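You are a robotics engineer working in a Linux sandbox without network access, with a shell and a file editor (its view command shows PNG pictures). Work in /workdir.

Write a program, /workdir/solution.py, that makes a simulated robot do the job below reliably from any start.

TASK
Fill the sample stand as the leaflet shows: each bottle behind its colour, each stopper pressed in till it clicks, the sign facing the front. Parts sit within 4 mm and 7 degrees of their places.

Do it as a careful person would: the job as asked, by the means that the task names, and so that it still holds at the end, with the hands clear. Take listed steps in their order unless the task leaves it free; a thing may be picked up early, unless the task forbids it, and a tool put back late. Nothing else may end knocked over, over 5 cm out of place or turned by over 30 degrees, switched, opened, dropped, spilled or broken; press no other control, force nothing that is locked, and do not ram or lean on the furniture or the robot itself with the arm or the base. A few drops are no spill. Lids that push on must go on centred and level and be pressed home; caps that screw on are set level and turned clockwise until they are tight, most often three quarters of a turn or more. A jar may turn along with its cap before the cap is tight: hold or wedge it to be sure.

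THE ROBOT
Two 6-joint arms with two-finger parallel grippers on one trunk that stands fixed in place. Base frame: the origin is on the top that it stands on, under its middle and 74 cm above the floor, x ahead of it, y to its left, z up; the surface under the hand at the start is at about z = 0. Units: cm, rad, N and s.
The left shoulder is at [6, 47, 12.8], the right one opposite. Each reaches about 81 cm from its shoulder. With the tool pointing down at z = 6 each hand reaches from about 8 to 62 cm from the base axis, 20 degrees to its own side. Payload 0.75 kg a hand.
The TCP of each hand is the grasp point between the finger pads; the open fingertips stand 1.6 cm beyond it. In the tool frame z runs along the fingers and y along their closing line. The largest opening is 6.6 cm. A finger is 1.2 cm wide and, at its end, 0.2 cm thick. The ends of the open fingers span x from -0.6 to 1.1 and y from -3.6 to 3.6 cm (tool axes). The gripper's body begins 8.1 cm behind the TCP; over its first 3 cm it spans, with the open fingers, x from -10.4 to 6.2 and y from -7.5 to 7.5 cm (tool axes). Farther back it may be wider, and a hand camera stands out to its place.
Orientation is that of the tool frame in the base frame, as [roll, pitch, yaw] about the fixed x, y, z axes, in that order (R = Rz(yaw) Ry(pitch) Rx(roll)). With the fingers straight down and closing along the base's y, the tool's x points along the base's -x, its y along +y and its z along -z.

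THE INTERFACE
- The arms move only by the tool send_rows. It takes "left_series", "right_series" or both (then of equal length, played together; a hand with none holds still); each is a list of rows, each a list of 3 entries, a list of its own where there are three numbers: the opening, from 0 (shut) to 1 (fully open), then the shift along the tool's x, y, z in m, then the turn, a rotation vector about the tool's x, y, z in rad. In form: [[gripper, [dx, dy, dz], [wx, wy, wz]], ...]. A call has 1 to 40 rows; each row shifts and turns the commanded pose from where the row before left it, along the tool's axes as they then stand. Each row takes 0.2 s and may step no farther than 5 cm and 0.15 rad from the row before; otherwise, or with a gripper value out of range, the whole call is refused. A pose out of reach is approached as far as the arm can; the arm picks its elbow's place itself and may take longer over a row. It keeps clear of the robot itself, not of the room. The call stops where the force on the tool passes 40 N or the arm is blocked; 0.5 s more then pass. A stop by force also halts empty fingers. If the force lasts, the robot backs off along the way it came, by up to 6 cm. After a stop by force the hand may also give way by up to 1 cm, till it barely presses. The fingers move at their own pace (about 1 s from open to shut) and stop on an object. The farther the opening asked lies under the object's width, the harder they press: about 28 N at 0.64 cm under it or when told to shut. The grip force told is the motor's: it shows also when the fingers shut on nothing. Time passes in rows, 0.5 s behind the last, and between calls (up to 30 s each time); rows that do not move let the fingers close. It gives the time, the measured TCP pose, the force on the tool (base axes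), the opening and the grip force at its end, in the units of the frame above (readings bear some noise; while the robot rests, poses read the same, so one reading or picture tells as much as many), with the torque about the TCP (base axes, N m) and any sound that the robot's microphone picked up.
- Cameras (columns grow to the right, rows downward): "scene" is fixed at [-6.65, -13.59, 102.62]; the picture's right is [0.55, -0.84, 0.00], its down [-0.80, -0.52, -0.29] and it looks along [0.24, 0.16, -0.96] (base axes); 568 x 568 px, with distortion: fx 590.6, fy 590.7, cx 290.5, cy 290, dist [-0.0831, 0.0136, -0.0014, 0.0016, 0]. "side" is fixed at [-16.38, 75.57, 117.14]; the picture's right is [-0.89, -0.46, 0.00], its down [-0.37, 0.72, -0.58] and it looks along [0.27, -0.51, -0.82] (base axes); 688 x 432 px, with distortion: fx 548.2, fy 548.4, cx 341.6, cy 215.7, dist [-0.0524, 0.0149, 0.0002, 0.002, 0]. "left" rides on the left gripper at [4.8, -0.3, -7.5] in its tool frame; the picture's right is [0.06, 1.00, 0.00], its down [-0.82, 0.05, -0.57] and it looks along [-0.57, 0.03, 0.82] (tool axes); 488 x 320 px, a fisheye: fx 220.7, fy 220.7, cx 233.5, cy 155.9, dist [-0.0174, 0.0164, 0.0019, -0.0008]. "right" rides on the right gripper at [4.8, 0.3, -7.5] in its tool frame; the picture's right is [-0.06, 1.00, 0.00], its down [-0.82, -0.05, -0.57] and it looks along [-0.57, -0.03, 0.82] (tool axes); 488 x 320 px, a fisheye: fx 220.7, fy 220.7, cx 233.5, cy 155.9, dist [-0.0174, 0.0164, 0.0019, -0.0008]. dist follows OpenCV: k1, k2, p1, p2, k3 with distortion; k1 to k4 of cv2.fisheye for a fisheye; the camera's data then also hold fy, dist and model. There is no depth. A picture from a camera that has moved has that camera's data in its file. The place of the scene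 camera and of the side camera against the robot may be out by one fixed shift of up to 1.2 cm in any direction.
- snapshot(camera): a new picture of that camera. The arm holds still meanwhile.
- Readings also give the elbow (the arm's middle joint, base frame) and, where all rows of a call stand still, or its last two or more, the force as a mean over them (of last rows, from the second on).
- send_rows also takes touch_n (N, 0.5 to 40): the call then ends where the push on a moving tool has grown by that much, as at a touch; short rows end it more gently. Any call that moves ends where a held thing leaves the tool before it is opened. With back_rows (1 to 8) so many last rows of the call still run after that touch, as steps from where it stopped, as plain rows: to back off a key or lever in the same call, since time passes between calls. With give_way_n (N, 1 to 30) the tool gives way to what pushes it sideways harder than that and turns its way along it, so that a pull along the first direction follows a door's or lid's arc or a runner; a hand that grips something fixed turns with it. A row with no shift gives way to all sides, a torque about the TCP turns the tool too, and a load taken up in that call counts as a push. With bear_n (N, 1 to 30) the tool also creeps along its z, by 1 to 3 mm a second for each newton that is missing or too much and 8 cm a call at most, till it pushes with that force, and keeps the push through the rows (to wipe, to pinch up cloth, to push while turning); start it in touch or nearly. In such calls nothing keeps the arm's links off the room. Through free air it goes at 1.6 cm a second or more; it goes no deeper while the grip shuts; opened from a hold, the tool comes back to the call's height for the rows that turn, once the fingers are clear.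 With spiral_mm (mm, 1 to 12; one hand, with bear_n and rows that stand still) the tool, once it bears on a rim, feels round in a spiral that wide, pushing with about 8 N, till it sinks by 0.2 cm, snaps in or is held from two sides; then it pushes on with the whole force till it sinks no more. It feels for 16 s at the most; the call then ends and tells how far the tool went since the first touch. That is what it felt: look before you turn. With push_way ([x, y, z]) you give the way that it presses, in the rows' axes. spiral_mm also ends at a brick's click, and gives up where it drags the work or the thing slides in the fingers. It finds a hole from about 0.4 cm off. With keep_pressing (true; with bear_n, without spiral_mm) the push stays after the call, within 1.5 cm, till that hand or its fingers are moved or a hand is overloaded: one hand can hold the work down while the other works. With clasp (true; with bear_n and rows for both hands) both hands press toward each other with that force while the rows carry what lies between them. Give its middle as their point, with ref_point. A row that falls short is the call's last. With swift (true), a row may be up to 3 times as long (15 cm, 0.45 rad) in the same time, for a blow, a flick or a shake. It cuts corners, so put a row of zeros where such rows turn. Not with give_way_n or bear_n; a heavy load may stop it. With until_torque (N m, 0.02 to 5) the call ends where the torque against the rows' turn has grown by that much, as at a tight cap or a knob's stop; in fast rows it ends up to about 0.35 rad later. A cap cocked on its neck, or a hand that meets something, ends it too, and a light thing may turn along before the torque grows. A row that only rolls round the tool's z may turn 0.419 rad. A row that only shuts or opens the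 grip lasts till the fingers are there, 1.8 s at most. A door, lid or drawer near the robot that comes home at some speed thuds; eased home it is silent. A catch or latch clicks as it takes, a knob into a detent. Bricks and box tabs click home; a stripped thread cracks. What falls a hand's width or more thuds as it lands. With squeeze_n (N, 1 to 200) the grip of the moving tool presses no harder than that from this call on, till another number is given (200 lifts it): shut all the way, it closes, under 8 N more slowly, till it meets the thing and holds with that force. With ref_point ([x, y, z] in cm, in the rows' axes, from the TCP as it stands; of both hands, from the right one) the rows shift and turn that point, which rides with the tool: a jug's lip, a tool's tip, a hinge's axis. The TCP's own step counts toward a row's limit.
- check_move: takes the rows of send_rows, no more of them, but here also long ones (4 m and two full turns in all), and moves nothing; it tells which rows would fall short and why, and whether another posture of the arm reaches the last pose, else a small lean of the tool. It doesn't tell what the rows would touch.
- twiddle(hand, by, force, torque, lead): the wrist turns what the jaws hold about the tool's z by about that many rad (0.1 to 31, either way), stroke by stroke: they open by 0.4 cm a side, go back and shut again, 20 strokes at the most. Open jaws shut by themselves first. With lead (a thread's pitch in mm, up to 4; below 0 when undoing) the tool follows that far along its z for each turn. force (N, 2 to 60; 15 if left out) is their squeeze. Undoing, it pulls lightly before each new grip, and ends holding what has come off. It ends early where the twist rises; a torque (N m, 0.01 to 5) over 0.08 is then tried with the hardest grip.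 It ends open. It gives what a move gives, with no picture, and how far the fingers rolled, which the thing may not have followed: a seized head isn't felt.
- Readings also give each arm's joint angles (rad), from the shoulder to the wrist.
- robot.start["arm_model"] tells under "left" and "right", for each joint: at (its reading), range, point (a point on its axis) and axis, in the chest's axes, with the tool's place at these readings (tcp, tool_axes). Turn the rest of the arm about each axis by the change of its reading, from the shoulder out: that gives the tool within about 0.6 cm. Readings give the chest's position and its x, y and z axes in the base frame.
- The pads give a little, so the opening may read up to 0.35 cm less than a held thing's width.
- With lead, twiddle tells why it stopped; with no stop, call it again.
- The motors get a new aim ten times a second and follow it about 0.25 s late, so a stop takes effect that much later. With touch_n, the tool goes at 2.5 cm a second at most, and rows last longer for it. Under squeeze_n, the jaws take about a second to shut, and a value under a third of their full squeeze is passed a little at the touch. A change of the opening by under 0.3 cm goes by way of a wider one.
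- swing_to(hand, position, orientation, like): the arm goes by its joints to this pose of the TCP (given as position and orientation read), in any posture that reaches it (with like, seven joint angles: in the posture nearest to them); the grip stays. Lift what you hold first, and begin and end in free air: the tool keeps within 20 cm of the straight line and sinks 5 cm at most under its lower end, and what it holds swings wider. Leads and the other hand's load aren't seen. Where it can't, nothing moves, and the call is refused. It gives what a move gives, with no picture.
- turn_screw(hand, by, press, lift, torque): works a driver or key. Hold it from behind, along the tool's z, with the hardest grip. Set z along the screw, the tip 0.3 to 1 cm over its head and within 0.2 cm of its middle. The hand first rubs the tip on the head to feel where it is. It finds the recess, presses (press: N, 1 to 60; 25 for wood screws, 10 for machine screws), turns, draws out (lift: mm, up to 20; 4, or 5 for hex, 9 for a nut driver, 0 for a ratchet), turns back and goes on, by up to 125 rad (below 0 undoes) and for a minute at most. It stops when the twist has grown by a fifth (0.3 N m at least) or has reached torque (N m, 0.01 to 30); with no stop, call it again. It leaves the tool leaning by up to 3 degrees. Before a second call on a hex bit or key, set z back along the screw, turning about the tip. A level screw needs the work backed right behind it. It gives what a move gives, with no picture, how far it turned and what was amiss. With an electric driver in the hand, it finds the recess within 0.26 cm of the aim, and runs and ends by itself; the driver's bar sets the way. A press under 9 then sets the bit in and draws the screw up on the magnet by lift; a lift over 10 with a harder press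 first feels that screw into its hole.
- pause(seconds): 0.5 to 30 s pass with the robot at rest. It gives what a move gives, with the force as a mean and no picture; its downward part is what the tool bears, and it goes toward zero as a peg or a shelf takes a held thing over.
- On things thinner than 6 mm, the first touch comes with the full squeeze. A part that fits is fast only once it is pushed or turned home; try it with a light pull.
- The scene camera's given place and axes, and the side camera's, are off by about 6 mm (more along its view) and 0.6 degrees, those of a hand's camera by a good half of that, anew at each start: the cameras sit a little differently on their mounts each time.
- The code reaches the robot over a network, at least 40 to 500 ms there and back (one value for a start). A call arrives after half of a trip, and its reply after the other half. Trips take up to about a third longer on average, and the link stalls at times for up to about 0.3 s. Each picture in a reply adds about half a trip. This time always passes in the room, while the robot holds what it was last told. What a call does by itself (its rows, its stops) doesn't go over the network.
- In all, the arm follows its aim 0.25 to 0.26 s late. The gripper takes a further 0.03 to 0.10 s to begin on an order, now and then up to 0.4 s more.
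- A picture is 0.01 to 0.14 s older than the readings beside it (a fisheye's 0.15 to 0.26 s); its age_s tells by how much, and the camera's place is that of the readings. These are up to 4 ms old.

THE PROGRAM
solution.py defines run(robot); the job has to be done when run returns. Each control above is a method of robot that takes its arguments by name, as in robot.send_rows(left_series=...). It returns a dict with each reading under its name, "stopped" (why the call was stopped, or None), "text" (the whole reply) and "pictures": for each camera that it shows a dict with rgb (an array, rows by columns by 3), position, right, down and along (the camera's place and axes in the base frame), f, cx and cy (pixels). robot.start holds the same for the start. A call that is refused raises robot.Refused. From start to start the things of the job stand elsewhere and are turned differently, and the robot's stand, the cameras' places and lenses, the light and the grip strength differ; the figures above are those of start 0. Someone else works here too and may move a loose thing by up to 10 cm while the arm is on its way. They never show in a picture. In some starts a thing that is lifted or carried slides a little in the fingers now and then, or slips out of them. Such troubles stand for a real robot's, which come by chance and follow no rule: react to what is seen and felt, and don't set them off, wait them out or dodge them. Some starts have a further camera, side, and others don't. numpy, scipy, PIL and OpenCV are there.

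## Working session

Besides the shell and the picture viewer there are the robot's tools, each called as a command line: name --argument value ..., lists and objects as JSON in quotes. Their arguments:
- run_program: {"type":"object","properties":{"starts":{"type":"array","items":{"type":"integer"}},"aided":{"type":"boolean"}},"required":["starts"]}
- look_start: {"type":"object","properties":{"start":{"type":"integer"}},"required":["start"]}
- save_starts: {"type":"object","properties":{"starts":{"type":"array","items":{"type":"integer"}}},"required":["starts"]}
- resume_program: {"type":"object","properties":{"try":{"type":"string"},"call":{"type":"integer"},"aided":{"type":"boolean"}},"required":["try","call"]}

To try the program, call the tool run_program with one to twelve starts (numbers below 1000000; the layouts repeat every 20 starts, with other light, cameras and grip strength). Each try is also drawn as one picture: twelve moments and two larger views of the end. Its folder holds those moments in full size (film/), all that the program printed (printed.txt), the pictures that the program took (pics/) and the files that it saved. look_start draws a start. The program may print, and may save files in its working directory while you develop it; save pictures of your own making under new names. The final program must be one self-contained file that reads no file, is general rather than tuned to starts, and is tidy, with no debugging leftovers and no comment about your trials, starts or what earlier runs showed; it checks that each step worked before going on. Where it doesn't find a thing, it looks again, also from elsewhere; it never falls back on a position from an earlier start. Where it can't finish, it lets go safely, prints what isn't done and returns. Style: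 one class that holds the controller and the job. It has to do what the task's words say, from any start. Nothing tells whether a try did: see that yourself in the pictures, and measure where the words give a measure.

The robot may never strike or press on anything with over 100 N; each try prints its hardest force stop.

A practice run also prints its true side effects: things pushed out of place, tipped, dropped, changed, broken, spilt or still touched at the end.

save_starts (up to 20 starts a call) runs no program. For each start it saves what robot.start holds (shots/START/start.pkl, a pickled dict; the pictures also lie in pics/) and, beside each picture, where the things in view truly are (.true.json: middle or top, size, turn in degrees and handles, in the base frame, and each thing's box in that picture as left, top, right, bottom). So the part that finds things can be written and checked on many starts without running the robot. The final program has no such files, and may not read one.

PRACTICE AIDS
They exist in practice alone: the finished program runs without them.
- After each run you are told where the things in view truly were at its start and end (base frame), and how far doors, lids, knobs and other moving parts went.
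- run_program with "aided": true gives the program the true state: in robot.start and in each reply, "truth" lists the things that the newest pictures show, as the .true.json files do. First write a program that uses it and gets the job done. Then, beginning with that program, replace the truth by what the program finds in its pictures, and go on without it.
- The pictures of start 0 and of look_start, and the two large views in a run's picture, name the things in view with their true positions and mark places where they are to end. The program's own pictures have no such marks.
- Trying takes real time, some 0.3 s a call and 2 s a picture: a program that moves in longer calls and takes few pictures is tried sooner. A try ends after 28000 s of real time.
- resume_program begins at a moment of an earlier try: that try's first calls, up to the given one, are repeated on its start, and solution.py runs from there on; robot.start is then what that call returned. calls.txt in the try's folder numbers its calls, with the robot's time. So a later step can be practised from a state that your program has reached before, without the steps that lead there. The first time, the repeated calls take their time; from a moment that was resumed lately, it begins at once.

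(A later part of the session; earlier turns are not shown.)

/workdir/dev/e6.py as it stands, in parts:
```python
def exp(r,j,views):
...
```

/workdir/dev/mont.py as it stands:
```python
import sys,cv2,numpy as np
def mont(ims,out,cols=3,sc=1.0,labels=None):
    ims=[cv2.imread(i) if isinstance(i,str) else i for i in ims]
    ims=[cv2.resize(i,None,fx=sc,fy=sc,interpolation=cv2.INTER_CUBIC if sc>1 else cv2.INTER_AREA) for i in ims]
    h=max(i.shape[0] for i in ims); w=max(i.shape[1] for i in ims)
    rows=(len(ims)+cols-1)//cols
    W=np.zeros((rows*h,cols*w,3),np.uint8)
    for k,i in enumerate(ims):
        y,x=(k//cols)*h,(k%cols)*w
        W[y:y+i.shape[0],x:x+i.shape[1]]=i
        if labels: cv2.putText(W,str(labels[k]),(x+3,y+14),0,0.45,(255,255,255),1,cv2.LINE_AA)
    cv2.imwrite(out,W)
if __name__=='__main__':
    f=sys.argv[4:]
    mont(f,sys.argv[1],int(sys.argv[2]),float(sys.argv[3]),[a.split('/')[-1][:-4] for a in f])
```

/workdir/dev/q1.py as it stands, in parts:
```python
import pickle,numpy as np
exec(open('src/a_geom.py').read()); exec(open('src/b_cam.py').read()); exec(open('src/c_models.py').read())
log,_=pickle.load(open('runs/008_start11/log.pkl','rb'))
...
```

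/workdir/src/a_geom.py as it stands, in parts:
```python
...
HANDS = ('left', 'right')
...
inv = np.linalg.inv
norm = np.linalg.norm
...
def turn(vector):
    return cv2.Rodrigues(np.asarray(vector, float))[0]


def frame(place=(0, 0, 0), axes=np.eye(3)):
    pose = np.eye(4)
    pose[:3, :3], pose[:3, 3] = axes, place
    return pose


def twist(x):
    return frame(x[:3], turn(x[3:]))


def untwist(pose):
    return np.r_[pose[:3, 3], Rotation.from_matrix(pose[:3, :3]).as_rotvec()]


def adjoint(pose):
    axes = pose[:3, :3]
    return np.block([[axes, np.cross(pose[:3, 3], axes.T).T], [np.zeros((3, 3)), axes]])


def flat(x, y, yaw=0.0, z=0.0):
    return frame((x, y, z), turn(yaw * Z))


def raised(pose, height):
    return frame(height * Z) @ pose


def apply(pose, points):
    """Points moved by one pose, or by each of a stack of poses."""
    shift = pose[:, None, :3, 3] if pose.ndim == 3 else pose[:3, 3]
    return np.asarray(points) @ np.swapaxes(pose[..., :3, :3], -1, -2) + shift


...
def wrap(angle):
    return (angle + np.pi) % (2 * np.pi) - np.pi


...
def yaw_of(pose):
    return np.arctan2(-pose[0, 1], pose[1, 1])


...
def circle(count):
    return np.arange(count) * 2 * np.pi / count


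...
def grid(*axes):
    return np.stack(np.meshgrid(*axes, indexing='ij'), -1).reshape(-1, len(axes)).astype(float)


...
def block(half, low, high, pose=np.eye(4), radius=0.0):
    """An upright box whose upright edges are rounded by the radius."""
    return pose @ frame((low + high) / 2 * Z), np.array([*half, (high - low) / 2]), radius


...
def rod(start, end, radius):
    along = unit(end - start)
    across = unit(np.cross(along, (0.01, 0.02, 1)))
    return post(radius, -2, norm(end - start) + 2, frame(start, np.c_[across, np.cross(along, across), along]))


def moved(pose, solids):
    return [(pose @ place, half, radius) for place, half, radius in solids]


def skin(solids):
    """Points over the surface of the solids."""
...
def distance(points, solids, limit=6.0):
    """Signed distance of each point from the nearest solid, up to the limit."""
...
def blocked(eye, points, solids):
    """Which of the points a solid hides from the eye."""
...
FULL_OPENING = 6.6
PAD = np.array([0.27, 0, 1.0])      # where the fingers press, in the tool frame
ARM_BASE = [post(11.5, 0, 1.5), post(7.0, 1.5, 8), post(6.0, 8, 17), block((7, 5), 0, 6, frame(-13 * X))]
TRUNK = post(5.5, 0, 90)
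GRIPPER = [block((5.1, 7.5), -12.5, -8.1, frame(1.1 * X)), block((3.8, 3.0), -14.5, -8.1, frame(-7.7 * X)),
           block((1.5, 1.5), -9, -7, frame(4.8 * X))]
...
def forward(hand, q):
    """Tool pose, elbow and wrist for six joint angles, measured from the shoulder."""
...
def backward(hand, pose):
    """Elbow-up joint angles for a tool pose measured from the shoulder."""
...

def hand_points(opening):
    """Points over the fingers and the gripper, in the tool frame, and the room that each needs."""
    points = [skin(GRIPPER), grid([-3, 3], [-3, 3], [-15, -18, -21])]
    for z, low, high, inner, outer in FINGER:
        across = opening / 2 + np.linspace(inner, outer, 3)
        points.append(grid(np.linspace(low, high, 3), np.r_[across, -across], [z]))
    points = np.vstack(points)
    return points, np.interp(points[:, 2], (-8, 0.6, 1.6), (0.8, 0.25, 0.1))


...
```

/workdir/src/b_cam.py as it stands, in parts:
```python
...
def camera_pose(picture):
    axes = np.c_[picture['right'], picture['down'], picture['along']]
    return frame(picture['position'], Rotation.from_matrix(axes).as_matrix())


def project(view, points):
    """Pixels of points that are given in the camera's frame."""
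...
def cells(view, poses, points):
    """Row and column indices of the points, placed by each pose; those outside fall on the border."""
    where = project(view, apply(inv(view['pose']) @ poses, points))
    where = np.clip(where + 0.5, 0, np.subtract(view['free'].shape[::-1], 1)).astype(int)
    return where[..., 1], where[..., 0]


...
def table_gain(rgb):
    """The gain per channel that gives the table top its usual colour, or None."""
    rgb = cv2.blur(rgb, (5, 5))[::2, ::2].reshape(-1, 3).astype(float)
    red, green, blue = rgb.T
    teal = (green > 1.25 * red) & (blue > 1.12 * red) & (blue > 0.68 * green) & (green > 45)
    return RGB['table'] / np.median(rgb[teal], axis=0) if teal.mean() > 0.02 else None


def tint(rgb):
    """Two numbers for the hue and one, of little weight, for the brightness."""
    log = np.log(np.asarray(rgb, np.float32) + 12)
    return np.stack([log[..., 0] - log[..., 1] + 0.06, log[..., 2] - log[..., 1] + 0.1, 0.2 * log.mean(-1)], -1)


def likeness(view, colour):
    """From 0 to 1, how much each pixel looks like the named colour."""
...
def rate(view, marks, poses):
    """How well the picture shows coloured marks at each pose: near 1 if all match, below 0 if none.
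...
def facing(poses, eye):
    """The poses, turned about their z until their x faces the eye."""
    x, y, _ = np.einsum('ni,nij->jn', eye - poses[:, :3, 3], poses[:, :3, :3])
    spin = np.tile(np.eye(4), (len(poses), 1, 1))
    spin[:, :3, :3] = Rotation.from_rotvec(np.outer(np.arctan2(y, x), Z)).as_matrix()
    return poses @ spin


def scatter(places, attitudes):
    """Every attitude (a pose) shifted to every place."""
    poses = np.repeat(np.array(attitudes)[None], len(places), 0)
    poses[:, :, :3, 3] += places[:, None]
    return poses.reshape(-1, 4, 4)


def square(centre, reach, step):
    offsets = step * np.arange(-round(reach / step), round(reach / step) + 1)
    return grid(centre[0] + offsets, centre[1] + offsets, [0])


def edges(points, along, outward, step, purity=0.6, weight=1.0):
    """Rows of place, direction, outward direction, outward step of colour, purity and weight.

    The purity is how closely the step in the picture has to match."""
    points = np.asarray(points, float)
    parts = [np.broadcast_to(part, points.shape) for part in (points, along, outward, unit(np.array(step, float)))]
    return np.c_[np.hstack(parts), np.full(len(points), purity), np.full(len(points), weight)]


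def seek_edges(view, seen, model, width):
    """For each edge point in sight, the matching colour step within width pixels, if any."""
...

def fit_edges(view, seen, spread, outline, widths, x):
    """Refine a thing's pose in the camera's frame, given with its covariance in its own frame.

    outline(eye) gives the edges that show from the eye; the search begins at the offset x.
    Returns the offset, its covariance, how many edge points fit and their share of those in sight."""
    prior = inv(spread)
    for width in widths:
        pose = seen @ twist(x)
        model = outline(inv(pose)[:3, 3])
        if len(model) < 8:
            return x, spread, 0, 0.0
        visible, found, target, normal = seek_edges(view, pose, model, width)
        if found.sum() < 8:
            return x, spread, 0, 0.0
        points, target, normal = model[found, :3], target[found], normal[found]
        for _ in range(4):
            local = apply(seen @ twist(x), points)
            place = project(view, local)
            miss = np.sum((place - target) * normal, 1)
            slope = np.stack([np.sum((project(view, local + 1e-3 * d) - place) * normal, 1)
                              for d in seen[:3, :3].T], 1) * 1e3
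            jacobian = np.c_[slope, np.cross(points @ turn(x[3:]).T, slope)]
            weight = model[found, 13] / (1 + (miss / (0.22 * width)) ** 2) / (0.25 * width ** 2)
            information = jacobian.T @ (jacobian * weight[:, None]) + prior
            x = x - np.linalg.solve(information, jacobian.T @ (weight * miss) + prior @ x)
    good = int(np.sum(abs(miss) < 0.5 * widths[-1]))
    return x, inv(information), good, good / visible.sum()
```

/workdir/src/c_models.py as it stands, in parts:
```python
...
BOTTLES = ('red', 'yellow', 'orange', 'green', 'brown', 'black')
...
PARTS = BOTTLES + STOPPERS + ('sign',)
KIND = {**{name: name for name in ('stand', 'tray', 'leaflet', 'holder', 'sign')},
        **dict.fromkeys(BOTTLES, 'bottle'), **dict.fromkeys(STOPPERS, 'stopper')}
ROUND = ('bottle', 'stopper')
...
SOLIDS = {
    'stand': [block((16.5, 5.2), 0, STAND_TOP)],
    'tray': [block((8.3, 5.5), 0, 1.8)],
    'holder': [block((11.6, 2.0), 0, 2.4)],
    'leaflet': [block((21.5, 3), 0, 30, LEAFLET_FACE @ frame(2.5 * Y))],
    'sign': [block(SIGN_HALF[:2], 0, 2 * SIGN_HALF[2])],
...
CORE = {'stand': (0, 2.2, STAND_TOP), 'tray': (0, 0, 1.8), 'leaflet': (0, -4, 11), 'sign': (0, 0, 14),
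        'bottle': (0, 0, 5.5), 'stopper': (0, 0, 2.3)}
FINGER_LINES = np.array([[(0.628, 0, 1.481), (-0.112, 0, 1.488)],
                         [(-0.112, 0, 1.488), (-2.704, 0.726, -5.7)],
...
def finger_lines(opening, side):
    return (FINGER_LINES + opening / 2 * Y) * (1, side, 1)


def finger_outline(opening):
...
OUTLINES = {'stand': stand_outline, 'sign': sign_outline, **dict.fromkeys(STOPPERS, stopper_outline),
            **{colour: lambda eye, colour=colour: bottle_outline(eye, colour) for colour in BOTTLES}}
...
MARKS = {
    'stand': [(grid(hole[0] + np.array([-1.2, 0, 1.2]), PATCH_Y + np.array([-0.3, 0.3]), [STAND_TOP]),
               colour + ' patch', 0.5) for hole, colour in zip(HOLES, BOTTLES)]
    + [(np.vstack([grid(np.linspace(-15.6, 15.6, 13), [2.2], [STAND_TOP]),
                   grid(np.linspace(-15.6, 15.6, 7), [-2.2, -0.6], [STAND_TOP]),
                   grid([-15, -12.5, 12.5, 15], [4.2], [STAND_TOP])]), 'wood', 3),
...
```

```bash
cd /workdir && mv src/d_ctl.py old/d_ctl_old.py && python - <<'E'
import re
p='src/b_cam.py'; s=open(p).read()
old=s[s.index('def fit_edges'):]
new='''def fit_edges(view, seen, spread, outline, widths, start):
    """Fit a thing's pose in the camera's frame, which is expected with a covariance in its own frame.

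    outline(eye) gives the edges that show from the eye; they are sought round the pose start.
    Returns how many edge points fit, their share of those in sight, the pose and its covariance."""
    prior, x = inv(spread), untwist(inv(seen) @ start)
    for width in widths:
        pose = seen @ twist(x)
        model = outline(inv(pose)[:3, 3])
        if len(model) < 8:
            return 0, 0.0, seen, spread
        visible, found, target, normal = seek_edges(view, pose, model, width)
        if found.sum() < 8:
            return 0, 0.0, seen, spread
        points, target, normal = model[found, :3], target[found], normal[found]
        for _ in range(3):
            local = apply(seen @ twist(x), points)
            place = project(view, local)
            miss = np.sum((place - target) * normal, 1)
            slope = np.stack([np.sum((project(view, local + 1e-3 * d) - place) * normal, 1)
                              for d in seen[:3, :3].T], 1) * 1e3
            jacobian = np.c_[slope, np.cross(points @ turn(x[3:]).T, slope)]
            weight = model[found, 13] / (1 + (miss / (0.22 * width)) ** 2) / (0.25 * width ** 2)
            information = jacobian.T @ (jacobian * weight[:, None]) + prior
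            x = x - np.linalg.solve(information, jacobian.T @ (weight * miss) + prior @ x)
    good = int(np.sum(abs(miss) < 0.5 * widths[-1]))
    return good, good / visible.sum(), seen @ twist(x), inv(information)


'''
s=s.replace(old,new)
old=s[s.index('def square'):s.index('def edges')]
new='''def square(centre, reach, step):
    offsets = step * np.arange(-round(reach / step), round(reach / step) + 1)
    return grid(centre[0] + offsets, centre[1] + offsets, [0])


def jostle(poses, step, angles):
    """The poses, each shifted a step every level way and turned on the spot by each angle."""
    turned = np.repeat(poses[None], len(angles), 0)
    turned[:, :, :3, :3] = np.array([turn(angle * Z) for angle in angles])[:, None] @ poses[:, :3, :3]
    return scatter(square((0, 0), step, step), turned.reshape(-1, 4, 4))


'''
s=s.replace(old,new)
open(p,'w').write(s)
E
cat > src/d_see.py <<'E'
# ------------------------------------------------------------------ the filter's make-up

# An arm's errors: joint offsets, shift of its base, sag of two joints, offsets that wander with the posture.
WANDER = np.array([0.002, 0.003, 0.003, 0.005, 0.005, 0.005])
ARM_SIGMA = np.r_[[0.008] * 3, [0.045] * 3, [0.8] * 3, 0.004, 0.004, WANDER]
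EYE = {camera: camera + ' camera' for camera in ('scene', 'side') + HANDS}
SIZES = {**dict.fromkeys(HANDS, len(ARM_SIGMA)), **dict.fromkeys([*EYE.values(), *KIND], 6)}
STATES = sum(SIZES.values())
INDEX = {name: slice(end - SIZES[name], end) for name, end in zip(SIZES, np.cumsum(list(SIZES.values())))}
PICTURE_NOISE = np.diag([0.04] * 3 + [0.001] * 3) ** 2
MIDDLE = np.array([30.0, 5.0, 0.0])     # of the table's part that the arms reach
STEP = {'stand': 1.2, 'tray': 1.0, 'leaflet': 1.5, 'sign': 0.8, 'bottle': 0.6, 'stopper': 0.5}
RATING = {'stand': 0.3, 'tray': 0.3, 'leaflet': 0.3, 'sign': 0.3, 'bottle': 0.3, 'stopper': 0.3}


def sigma(level, height, tilt, yaw):
    """The covariance of a pose."""
    return np.diag([level, level, height, tilt, tilt, yaw]) ** 2


class SampleStandJob:
    """Sees the things, moves the arms and does the job."""

    def __init__(self, robot):
        self.robot, self.reply = robot, robot.start
        self.arm = {hand: np.zeros(len(ARM_SIGMA)) for hand in HANDS}
        self.spread = np.zeros((STATES, STATES))
        self.parent, self.local, self.gain, self.shoulder = {}, {}, {}, {}
        for hand in HANDS:
            self.spread[INDEX[hand], INDEX[hand]] = np.diag(ARM_SIGMA ** 2)
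            self.shoulder[hand] = np.add(self.reply['chest position'], self.reply['arm_model'][hand]['point'][1])
        for camera, picture in self.reply['pictures'].items():
            if camera in HANDS:
                mount = inv(self.reading(camera)) @ camera_pose(picture)
                self.place(EYE[camera], camera, mount, sigma(0.3, 0.3, 0.004, 0.004))
            else:
                self.place(EYE[camera], None, camera_pose(picture), sigma(0.8, 1.2, 0.01, 0.01))
        self.command = {hand: self.reading(hand) for hand in HANDS}
        self.opening = dict.fromkeys(HANDS, FULL_OPENING)
        self.bias = {hand: np.array([0.0, 0.25, -0.4]) for hand in HANDS}
        self.calibrated, self.done = set(), set()

    # -------------------------------------------------------------- where things are

    def reading(self, hand):
        axes = Rotation.from_euler('xyz', self.reply[hand + '_orientation']).as_matrix()
        return frame(self.reply[hand + '_position'], axes)

    def joints(self, hand):
        return np.delete(self.reply[hand + '_joint angles'], 2)

    def width(self, hand):
        return self.reply[hand + '_width']

    def accept(self, reply):
        """Take new readings; the farther the joints have gone, the more their offsets have wandered."""
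        before = {hand: self.joints(hand) for hand in HANDS}
        self.reply = reply
        for hand in HANDS:
            kept = np.exp(-norm(self.joints(hand) - before[hand]) / 0.8)
            part = slice(INDEX[hand].stop - 6, INDEX[hand].stop)
            self.arm[hand][-6:] *= kept
            self.spread[part] *= kept
            self.spread[:, part] *= kept
            self.spread[part, part] += (1 - kept ** 2) * np.diag(WANDER ** 2)

    @staticmethod
    def joint_error(q, arm):
        forearm = np.sin(q[1] + q[2])
        return arm[:6] + arm[11:] + (0, arm[9] * (np.sin(q[1] + 0.2) + forearm), arm[10] * forearm, 0, 0, 0)

    def true_tool(self, hand, arm):
        """The pose of the tool, if the arm has these errors."""
        q = self.joints(hand)
        change = forward(hand, q + self.joint_error(q, arm))[0] @ inv(forward(hand, q)[0])
        return frame(self.shoulder[hand] + arm[6:9]) @ change @ frame(-self.shoulder[hand]) @ self.reading(hand)

    def joints_for(self, hand, pose):
        q = backward(hand, frame(-self.shoulder[hand] - self.arm[hand][6:9]) @ pose)
        return q - self.joint_error(q, self.arm[hand])

    def reading_for(self, hand, pose):
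        return frame(self.shoulder[hand]) @ forward(hand, self.joints_for(hand, pose))[0]

    def where(self, name):
        """The pose of a hand's tool, a camera or a thing; each rides on its parent, None being the room."""
        if name is None:
            return np.eye(4)
        if name in HANDS:
            return self.true_tool(name, self.arm[name])
        return self.where(self.parent[name]) @ self.local[name]

    def slope(self, name):
        """How that pose changes, in its own frame, with the filter's state."""
        slope = np.zeros((6, STATES))
        if name in HANDS:
            back, nudges = inv(self.where(name)), 1e-4 * np.eye(len(ARM_SIGMA))
            changes = [untwist(back @ self.true_tool(name, self.arm[name] + nudge)) for nudge in nudges]
            slope[:, INDEX[name]] = 1e4 * np.transpose(changes)
        elif name is not None:
            slope = adjoint(inv(self.local[name])) @ self.slope(self.parent[name])
            slope[:, INDEX[name]] += np.eye(6)
        return slope

    def relation(self, base, name):
        """The pose of one thing in the frame of another, and its slope."""
        pose = inv(self.where(base)) @ self.where(name)
        return pose, self.slope(name) - adjoint(inv(pose)) @ self.slope(base)

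    def place(self, name, parent, pose, spread):
        """Know a thing anew."""
        self.parent[name], self.local[name] = parent, pose
        self.spread[INDEX[name]] = self.spread[:, INDEX[name]] = 0
        self.loosen(name, spread)

    def loosen(self, name, spread):
        self.spread[INDEX[name], INDEX[name]] += spread

    def attach(self, name, parent):
        """Let a thing ride on another from now on."""
        change = np.eye(STATES)
        self.local[name], change[INDEX[name]] = self.relation(parent, name)
        self.parent[name] = parent
        self.spread = change @ self.spread @ change.T

    def forget(self, name):
        for child in [child for child, parent in self.parent.items() if parent == name]:
            self.forget(child)
        self.parent.pop(name, None)
        self.local.pop(name, None)
        self.done.discard(name)

    def load(self, hand):
        """The part that the hand holds, or None."""
        return next((name for name in PARTS if self.parent.get(name) == hand), None)

    def solids(self, *left_out):
        """The solids of all things that are known, but for the named ones and what rides on them."""
        def counts(name):
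            return name is None or name in HANDS or (name not in left_out and counts(self.parent[name]))
        return [solid for name in KIND if name in self.local and counts(name)
                for solid in moved(self.where(name), SOLIDS[KIND[name]])]

    def limb(self, hand, pose=None):
        """The solids of an arm as it stands, or with its tool at the pose."""
        q = self.joints(hand) if pose is None else self.joints_for(hand, pose)
        pose = self.where(hand) if pose is None else pose
        shoulder = self.shoulder[hand] + self.arm[hand][6:9]
        elbow, wrist = shoulder + forward(hand, q)[1:]
        return moved(pose, GRIPPER + fingers(self.width(hand))) + [
            rod(shoulder, elbow, 4), rod(elbow, wrist, 3.5), rod(wrist, apply(pose, -14 * Z), 3.5)]

    def body(self):
        return [TRUNK] + [solid for hand in HANDS for solid in moved(flat(*self.shoulder[hand][:2]), ARM_BASE)]

    # -------------------------------------------------------------- seeing

    def look(self, camera):
        """A new picture, balanced, with a mask of the part that is free of the hand's own fingers."""
        view = dict(self.robot.snapshot(camera=camera)['pictures'][camera], camera=camera, likeness={})
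        gain = table_gain(view['rgb'])
        if gain is not None:
            self.gain[camera] = gain
        view['image'] = cv2.GaussianBlur((view['rgb'] * self.gain.get(camera, 1.0)).astype(np.float32), (0, 0), 0.7)
        view['tint'] = tint(view['image'])
        view['lens'] = np.zeros(view['rgb'].shape[:2], np.uint8)
        view['lens'][2:-2, 2:-2] = 255
        view['free'] = view['lens'].copy()
        if camera in HANDS:
            rows, columns = np.indices(view['lens'].shape)
            view['free'][np.hypot(columns - view['cx'], rows - view['cy']) > 1.08 * view['f']] = 0
            for side in (-1, 1):
                lines = apply(inv(self.local[EYE[camera]]), finger_lines(self.width(camera), side))
                (tip, corner), (_, root), (_, knuckle) = project(view, lines)
                outside = view['cx'] + side * 300
                shape = np.int32([tip, corner, root, (root[0], 400), (outside, 400), (outside, knuckle[1] - 18),
                                  knuckle + (side * 15, -6), knuckle])
                cv2.fillPoly(view['free'], [shape], 0)
                cv2.polylines(view['free'], [shape], True, 0, 7)
        view['pose'] = self.where(EYE[camera])
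        return view

    def screens(self, view, name):
        """The solids that may hide a thing in the picture."""
        arms = [solid for hand in HANDS if hand != view['camera'] for solid in self.limb(hand)]
        others = [solid for other in KIND if other in self.local and other != name
                  for solid in moved(self.where(other), SOLIDS[KIND[other]])]
        return others + arms + self.body()

    def search(self, view, name, centre, reach, attitudes):
        """The rating and the pose at which the picture best shows a thing, within reach of the centre."""
        kind, eye, screens = KIND[name], view['pose'][:3, 3], self.screens(view, name)
        step = min(STEP[kind], reach / 4)
        poses = scatter(square(centre, reach, step), attitudes)
        core = cells(view, poses, [CORE[kind]])
        poses = poses[((view['free'][core] > 0) & (likeness(view, 'table')[core] < 0.6))[:, 0]]
        if len(poses):
            core = apply(poses, [CORE[kind]])[:, 0]
            poses = poses[~blocked(eye, core, screens) & (distance(core, self.solids(name)) > 0.2)]
        if not len(poses):
            return 0.0, None
        for share in (0.5, 0.25, 0.12, 0):
            ratings = rate(view, MARKS[name], facing(poses, eye) if kind in ROUND else poses)
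            best = poses[np.argsort(-ratings)[:20]]
            poses = jostle(best, share * step, share * np.array([0] if kind in ROUND else [-0.1, 0, 0.1]))
        return ratings.max(), best[0]

    def play(self, name):
        """The covariance of the ways in which a thing may have been moved without notice."""
        parent = self.parent[name]
        if parent in HANDS:
            change = adjoint(inv(self.local[name]) @ frame(PAD))
            return change @ np.diag([0.4, 0.03, 0.5, 0.015, 0.1, 0.015]) ** 2 @ change.T
        if parent == 'stand' or parent in BOTTLES:
            return sigma(0.2, 0.6, 0.04, 0.01)
        change = adjoint(frame(axes=self.where(name)[:3, :3].T))
        return change @ sigma(0.8, 0.02, 0.002, 0.06) @ change.T

    def outline(self, view, name):
        """A function that gives the edges of a thing which nothing hides from the eye."""
        screens = self.screens(view, name)

        def visible(eye):
            model = OUTLINES[name](eye)
            return model[~blocked(eye, model[:, :3], moved(inv(view['guess']), screens))]
        return visible

    def learn(self, view, name, outline, fitted):
        """Update the filter from the edges of a thing that were found at the fitted pose."""
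        while True:
            seen, slope = self.relation(EYE[view['camera']], name)
            spread = slope @ self.spread @ slope.T + PICTURE_NOISE
            _, _, fitted, left = fit_edges(view, seen, spread, outline, (2, 2), fitted)
            gain = self.spread @ slope.T @ inv(spread)
            news = untwist(inv(seen) @ fitted)
            change = gain @ news
            for hand in HANDS:
                self.arm[hand] += change[INDEX[hand]]
            for other in self.local:
                self.local[other] = self.local[other] @ twist(change[INDEX[other]])
            if max(abs(change[INDEX[hand]][:6]).max() for hand in HANDS) < 0.02:
                break
        self.spread = self.spread - gain @ (spread - left) @ gain.T
        self.spread = (self.spread + self.spread.T) / 2
        view['pose'] = self.where(EYE[view['camera']])

    def observe(self, view, name, guesses):
        """Fit a thing's edges, starting from each guess of its pose, and learn from the best fit."""
        seen, slope = self.relation(EYE[view['camera']], name)
        spread, play = slope @ self.spread @ slope.T + PICTURE_NOISE, self.play(name)
        outline, best = self.outline(view, name), (0, 0.0)
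        for guess in guesses:
            view['guess'], start = guess, inv(view['pose']) @ guess
            widest = np.clip(0.6 * view['f'] / norm(apply(start, CORE[KIND[name]])), 4, 12)
            fit = fit_edges(view, start, spread + play, outline, np.geomspace(widest, 2, 6), start)
            best = max(best, fit, key=lambda fit: fit[0] * fit[1])
        if best[0] < LEAST_EDGES[KIND[name]] or best[1] < 0.6:
            return False
        view['guess'], news = view['pose'] @ best[2], untwist(inv(seen) @ best[2])
        if news @ np.linalg.solve(spread + best[3], news) > 25:
            self.loosen(name, play * max(1, news @ np.linalg.solve(spread + play, news)))
        self.learn(view, name, outline, best[2])
        return True

    def observe_fingers(self, view):
        """Learn from the fingers' edges how the camera sits on the hand."""
        hand, bare = view['camera'], dict(view, free=view['lens'])
        model = finger_outline(self.width(hand))
        seen, slope = self.relation(EYE[hand], hand)
        good, share, fitted, _ = fit_edges(bare, seen, slope @ self.spread @ slope.T + PICTURE_NOISE,
                                           lambda eye: model, (24, 24, 16, 12, 8, 5, 3, 2), seen)
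        if good < 50 or share < 0.6:
            return False
        self.learn(bare, hand, lambda eye: model, fitted)
        return True

    def track(self, view, name, reach=0.0):
        """Observe a thing where it should be or, as it may have been moved, within reach of there."""
        pose, kind = self.where(name), KIND[name]
        guesses = [pose]
        if reach:
            turns = [0] if kind in ROUND else np.arange(-1, 1.01, 0.1) * min(0.1 * reach, 1)
            attitudes = [frame(pose[2, 3] * Z, turn(angle * Z) @ pose[:3, :3]) for angle in turns]
            rating, found = self.search(view, name, pose[:3, 3], reach, attitudes)
            guesses += [found] if rating > RATING[kind] else []
        return self.observe(view, name, guesses)

    def discover(self, view, names):
        """Search the whole picture for things whose place isn't known; the surest are taken first."""
        names = list(names)
        while names:
            found = {name: self.search(view, name, MIDDLE, 60, RESTS[KIND[name]]) for name in names}
            name = max(names, key=lambda name: found[name][0])
            names.remove(name)
            rating, pose = found[name]
            if rating < RATING[KIND[name]]:
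                continue
            self.place(name, None, pose, sigma(1.0, 0.02, 0.002, 0.05))
            if name in OUTLINES and not self.observe(view, name, [pose]):
                self.forget(name)

E
python - <<'E'
p='/workdir/src/a_geom.py'; s=open(p).read()
s=s.replace('''def hand_points(opening):''','''def fingers(opening):
    return [block((x, y / 2), low, high, frame(side * (opening + y) / 2 * Y))
            for side in (-1, 1) for x, y, low, high in ((1.3, 1.4, -1.6, 1.6), (2.5, 4.2, -8.1, -1.6))]


def hand_points(opening):''')
open(p,'w').write(s)
p='/workdir/src/c_models.py'; s=open(p).read()
s=s.replace('''FINGER_LINES =''','''RESTS = {**dict.fromkeys(('stand', 'leaflet'), [flat(0, 0, yaw) for yaw in circle(64)]),
         **dict.fromkeys(('tray', 'sign'), [flat(0, 0, yaw) for yaw in circle(48)[:24]]),
         **dict.fromkeys(ROUND, [np.eye(4)])}
RESTS['sign'] = [raised(pose, 0.45) for pose in RESTS['sign']]
LEAST_EDGES = {'stand': 50, 'sign': 25, 'bottle': 20, 'stopper': 14}
FINGER_LINES =''')
open(p,'w').write(s)
E
cat > dev/off.py <<'E'
# offline harness: a job object fed from stored pictures
import pickle,json,time,sys,glob,numpy as np
for f in sorted(glob.glob('/workdir/src/*.py')): pass
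SRC=''.join(open(f).read() for f in sorted(glob.glob('/workdir/src/*.py')))
exec(compile(SRC,'SRC','exec'))
np.set_printoptions(precision=2,suppress=True,linewidth=170)
NM={'root bottle':'red','ginger bottle':'yellow','turmeric bottle':'orange','galangal bottle':'green','cinnamon bottle':'brown','clove bottle':'black',
 'sample stand':'stand','market sign':'sign','stand leaflet':'leaflet'}
def alltruth(s):
    T={};C={}
    for f in glob.glob(f'/workdir/shots/{s%20}/pics/*.true.json'):
        for t in json.load(open(f))['things']:
            if 'cork' in t['name']: C[tuple(t['centre'])]=t
            else: T[NM[t['name']]]=t
    return T,sorted(C)
class Fake:
    class Refused(Exception): pass
    def __init__(s,start,pics=None): s.start=start; s.pics=pics or start['pictures']
    def snapshot(s,camera): return {'pictures':{camera:s.pics[camera]}}
def fromshot(s): return SampleStandJob(Fake(pickle.load(open(f'/workdir/shots/{s}/start.pkl','rb'))))
E
cat > dev/q2.py <<'E'
exec(open('/workdir/dev/off.py').read())
cam=sys.argv[1]
for s in range(20):
    j=fromshot(s); T,C=alltruth(s)
    if cam not in j.reply['pictures']: continue
    v=j.look(cam); o=f'{s:2d}'; t0=time.time()
    for n in ('stand','leaflet','tray','sign')+BOTTLES:
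        r,p=j.search(v,n,MIDDLE,60,RESTS[KIND[n]])
        if n=='tray':
            if len(C)==6: c=np.mean(C,0); y=-90
            else: o+=f' tray? {r:.2f}'; continue
        elif n not in T: o+=f' {n}? {r:.2f}'; continue
        else: c=T[n]['centre']; y=T[n]['yaw']
        e=norm(p[:2,3]-c[:2]) if p is not None else 99
        dy=np.degrees(wrap(2*(yaw_of(p)-np.radians(y)))/2 if n in('tray','sign') else wrap(yaw_of(p)-np.radians(y))) if p is not None and n not in BOTTLES else 0
        o+=f' {n[:3]} {r:.2f}'+(f'!{e:.0f},{dy:.0f}' if e>3 or abs(dy)>5 else '')
    print(o,f'{time.time()-t0:.0f}s',flush=True)
E
timeout 550 python dev/q2.py scene
```

```text
Traceback (most recent call last):
  File "/workdir/dev/q2.py", line 8, in <module>
    r,p=j.search(v,n,MIDDLE,60,RESTS[KIND[n]])
        ~~~~~~~~^^^^^^^^^^^^^^^^^^^^^^^^^^^^^^
  File "SRC", line 810, in search
  File "SRC", line 360, in jostle
  File "SRC", line 352, in square
ZeroDivisionError: float division by zero
```

```bash
cd /workdir && python - <<'E'
p='src/b_cam.py'; s=open(p).read()
s=s.replace("return scatter(square((0, 0), step, step), turned.reshape(-1, 4, 4))","return scatter(step * square((0, 0), 1, 1), turned.reshape(-1, 4, 4))")
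open(p,'w').write(s)
E
timeout 570 python dev/q2.py scene
```

```text
 0 sta 0.90 lea 0.60 tra 0.93 sig 0.67 red 0.06!81,0 yel 0.12!59,0 ora 0.14!40,0 gre 0.16!52,0 bro 0.18!57,0 bla 0.41!81,0 8s
 1 sta 0.73 lea 0.56 tra 0.91 sig 0.69 red 0.22!76,0 yel 0.76 ora 0.22!20,0 gre 0.40 bro 0.27!50,0 bla 0.41!77,0 9s
 2 sta 0.78 lea 0.65 tra 0.65 sig 0.17!6,41 red 0.47 yel 0.15!45,0 ora 0.51 gre 0.23 bro 0.39!32,0 bla 0.76 12s
 3 sta 0.49 lea 0.75 tra 0.78 sig 0.34 red 0.14 yel 0.42 ora 0.32 gre 0.21 bro 0.35!19,0 bla 0.54!29,0 12s
 4 sta 0.76 lea 0.60 tra 0.62 sig 0.26 red 0.63 yel 0.02!11,0 ora 0.28!32,0 gre 0.31 bro 0.63 bla 0.71 12s
 5 sta 0.90 lea 0.73!80,175 tra 0.74 sig 0.32 red 0.58 yel 0.12!48,0 ora 0.60 gre 0.44 bro 0.51 bla 0.70 14s
 6 sta 0.63 lea 0.77 tra 0.82 sig 0.20 red 0.38 yel 0.63 ora 0.54 gre 0.22 bro 0.37!22,0 bla 0.50!61,0 14s
 7 sta 0.55 lea 0.71!85,-170 tra 0.66 sig 0.52 red 0.07!54,0 yel 0.09!34,0 ora 0.20!21,0 gre 0.40 bro 0.52 bla 0.55!67,0 12s
 8 sta 0.88 lea 0.77 tra 0.91 sig 0.74 red 0.16!94,0 yel 0.09!64,0 ora 0.15!27,0 gre 0.06!64,0 bro 0.21!52,0 bla 0.55!84,0 17s
 9 sta 0.04!60,-135 lea 0.56!82,179 tra 0.80 sig 0.21!3,0 red 0.61 yel 0.15!23,0 ora 0.61 gre 0.32 bro 0.30!23,0 bla 0.51 14s
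10 sta 0.80 lea 0.76 tra 0.91 sig 0.74 red 0.62 yel 0.21!21,0 ora 0.76 gre 0.77 bro 0.64 bla 0.57!89,0 16s
11 sta 0.28!1,-179 lea 0.66!78,178 tra 0.87 sig 0.67 red 0.11!102,0 yel 0.72 ora 0.72 gre 0.15!14,0 bro 0.26!49,0 bla 0.59!34,0 16s
12 sta 0.87 lea 0.72!86,178 tra 0.75 sig 0.32 red 0.44 yel 0.52 ora 0.54 gre 0.12!13,0 bro 0.39 bla 0.54!25,0 13s
13 sta 0.24!2,-174 lea 0.61!78,167 tra 0.89 sig 0.01!54,-9 red 0.52 yel 0.12!56,0 ora 0.13!40,0 gre 0.14!19,0 bro 0.36 bla 0.57 8s
14 sta 0.52 lea 0.69 tra 0.80 sig 0.10!9,9 red 0.50 yel 0.19!21,0 ora 0.75 gre 0.10!66,0 bro 0.37!25,0 bla 0.40 8s
15 sta 0.66 lea 0.75 tra 0.87 sig 0.38 red 0.55 yel 0.65 ora 0.66 gre 0.57 bro 0.55 bla 0.57!88,0 14s
16 sta 0.76 lea 0.69!82,171 tra 0.68 sig 0.13 red 0.35 yel 0.39 ora 0.19!28,0 gre 0.14!23,0 bro 0.41!41,0 bla 0.60 12s
17 sta 0.49 lea 0.65 tra 0.79 sig 0.19 red 0.56 yel 0.14!21,0 ora 0.68 gre 0.61 bro 0.37!42,0 bla 0.35!81,0 8s
18 sta 0.69 lea 0.67!84,176 tra 0.73 sig 0.55 red 0.16!10,0 yel 0.71 ora 0.60 gre 0.63 bro 0.60 bla 0.60!67,0 13s
19 sta 0.04!75,-63 lea 0.54!79,-178 tra 0.91 sig 0.02!62,35 red 0.13!104,0 yel -0.08!103,0 ora -0.01!59,0 gre 0.00!62,0 bro 0.19!55,0 bla 0.55!26,0 14s
```

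```bash
cd /workdir && cat > dev/q3.py <<'E'
exec(open('/workdir/dev/off.py').read())
from mont import mont
ims=[]
for s in (0,5,9,19):
    j=fromshot(s); v=j.look('scene'); im=np.ascontiguousarray(v['rgb'][...,::-1])
    for z in range(0,80,10):
        p=project(v,apply(inv(v['pose']),np.array([[0,0,z]])))[0]; cv2.circle(im,tuple(np.int32(p)),2,(0,255,255),-1); cv2.putText(im,str(z),tuple(np.int32(p)+4),0,.35,(0,255,255),1)
    for h in HANDS:
        for p in project(v,apply(inv(v['pose']),skin(j.limb(h)))): cv2.circle(im,tuple(np.int32(p)),1,(0,0,255),-1)
    ims.append(im)
mont(ims,'v/a.png',2,1.0)
E
cd dev && python q3.py 2>&1 | tail -3; cd .. ; ls dev/v 2>/dev/null; PYTHONPATH=dev python dev/q3.py
```

```text
Traceback (most recent call last):
  File "/workdir/dev/q3.py", line 1, in <module>
    exec(open('/workdir/dev/off.py').read())
    ~~~~^^^^^^^^^^^^^^^^^^^^^^^^^^^^^^^^^^^^
  File "<string>", line 5, in <module>
  File "SRC", line 9, in <module>
    for p in project(v,apply(inv(v['pose']),skin(j.limb(h)))): cv2.circle(im,tuple(np.int32(p)),1,(0,0,255),-1)
    ^^
ModuleNotFoundError: No module named 'cv2'
```

View /workdir/v/a.png

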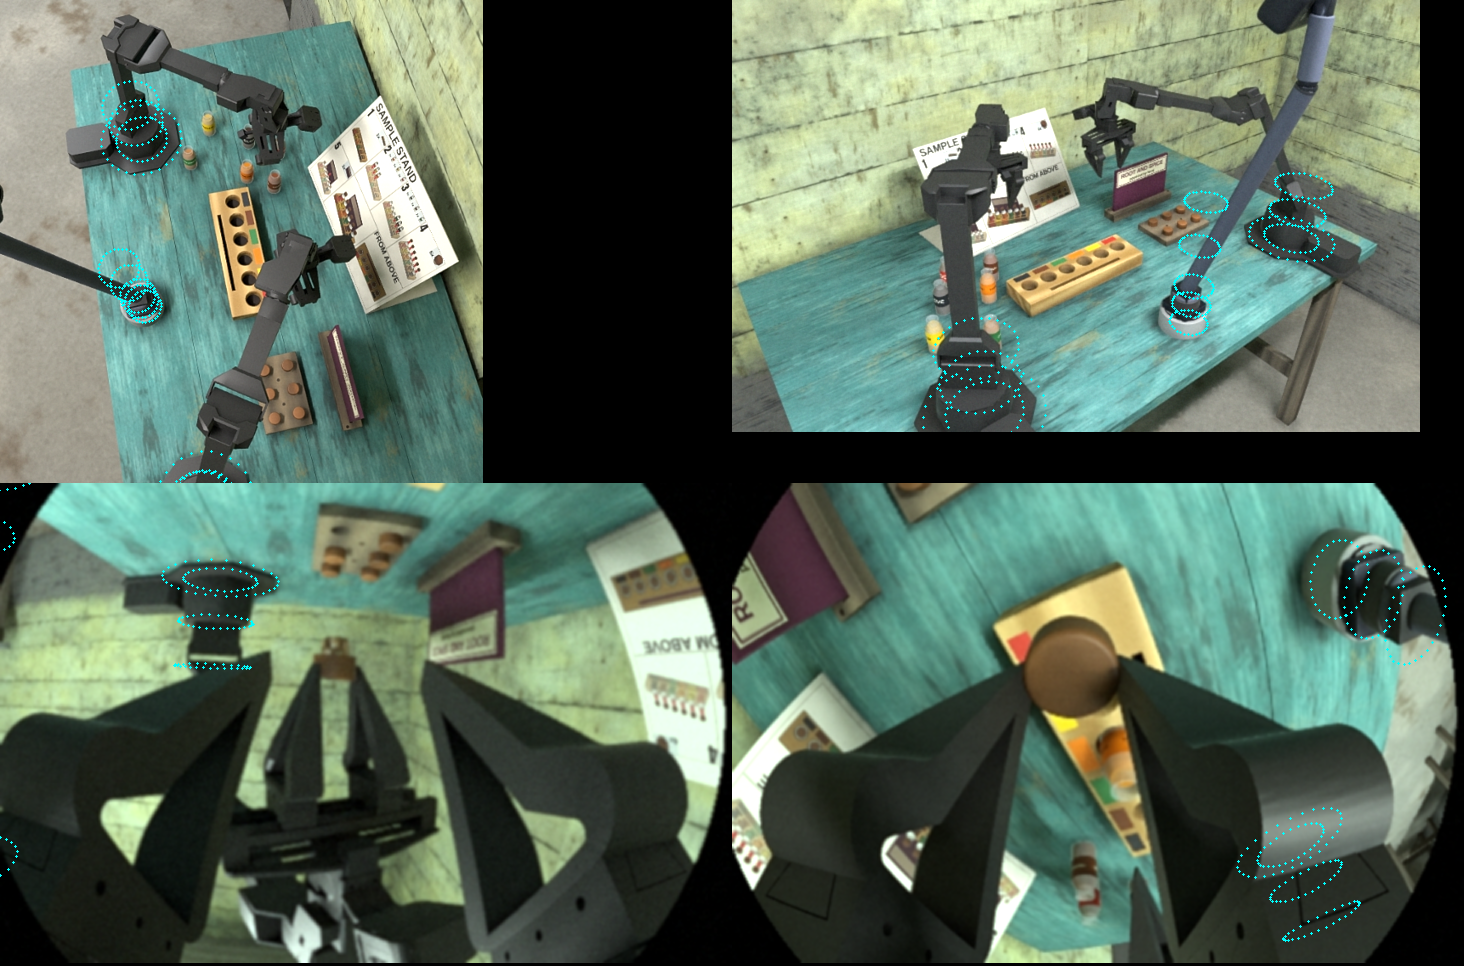

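```bash
cd /workdir && sed -i 's/^TRUNK = post(5.5, 0, 90)/TRUNK = post(5.0, 0, 22)/' src/a_geom.py && sed -i "s/^import pickle,json,time,sys,glob,numpy as np/import pickle,json,time,sys,glob,numpy as np\nsys.path.insert(0,'\/workdir\/dev')/" dev/off.py && python dev/q3.py
```

```text
(no output)
```

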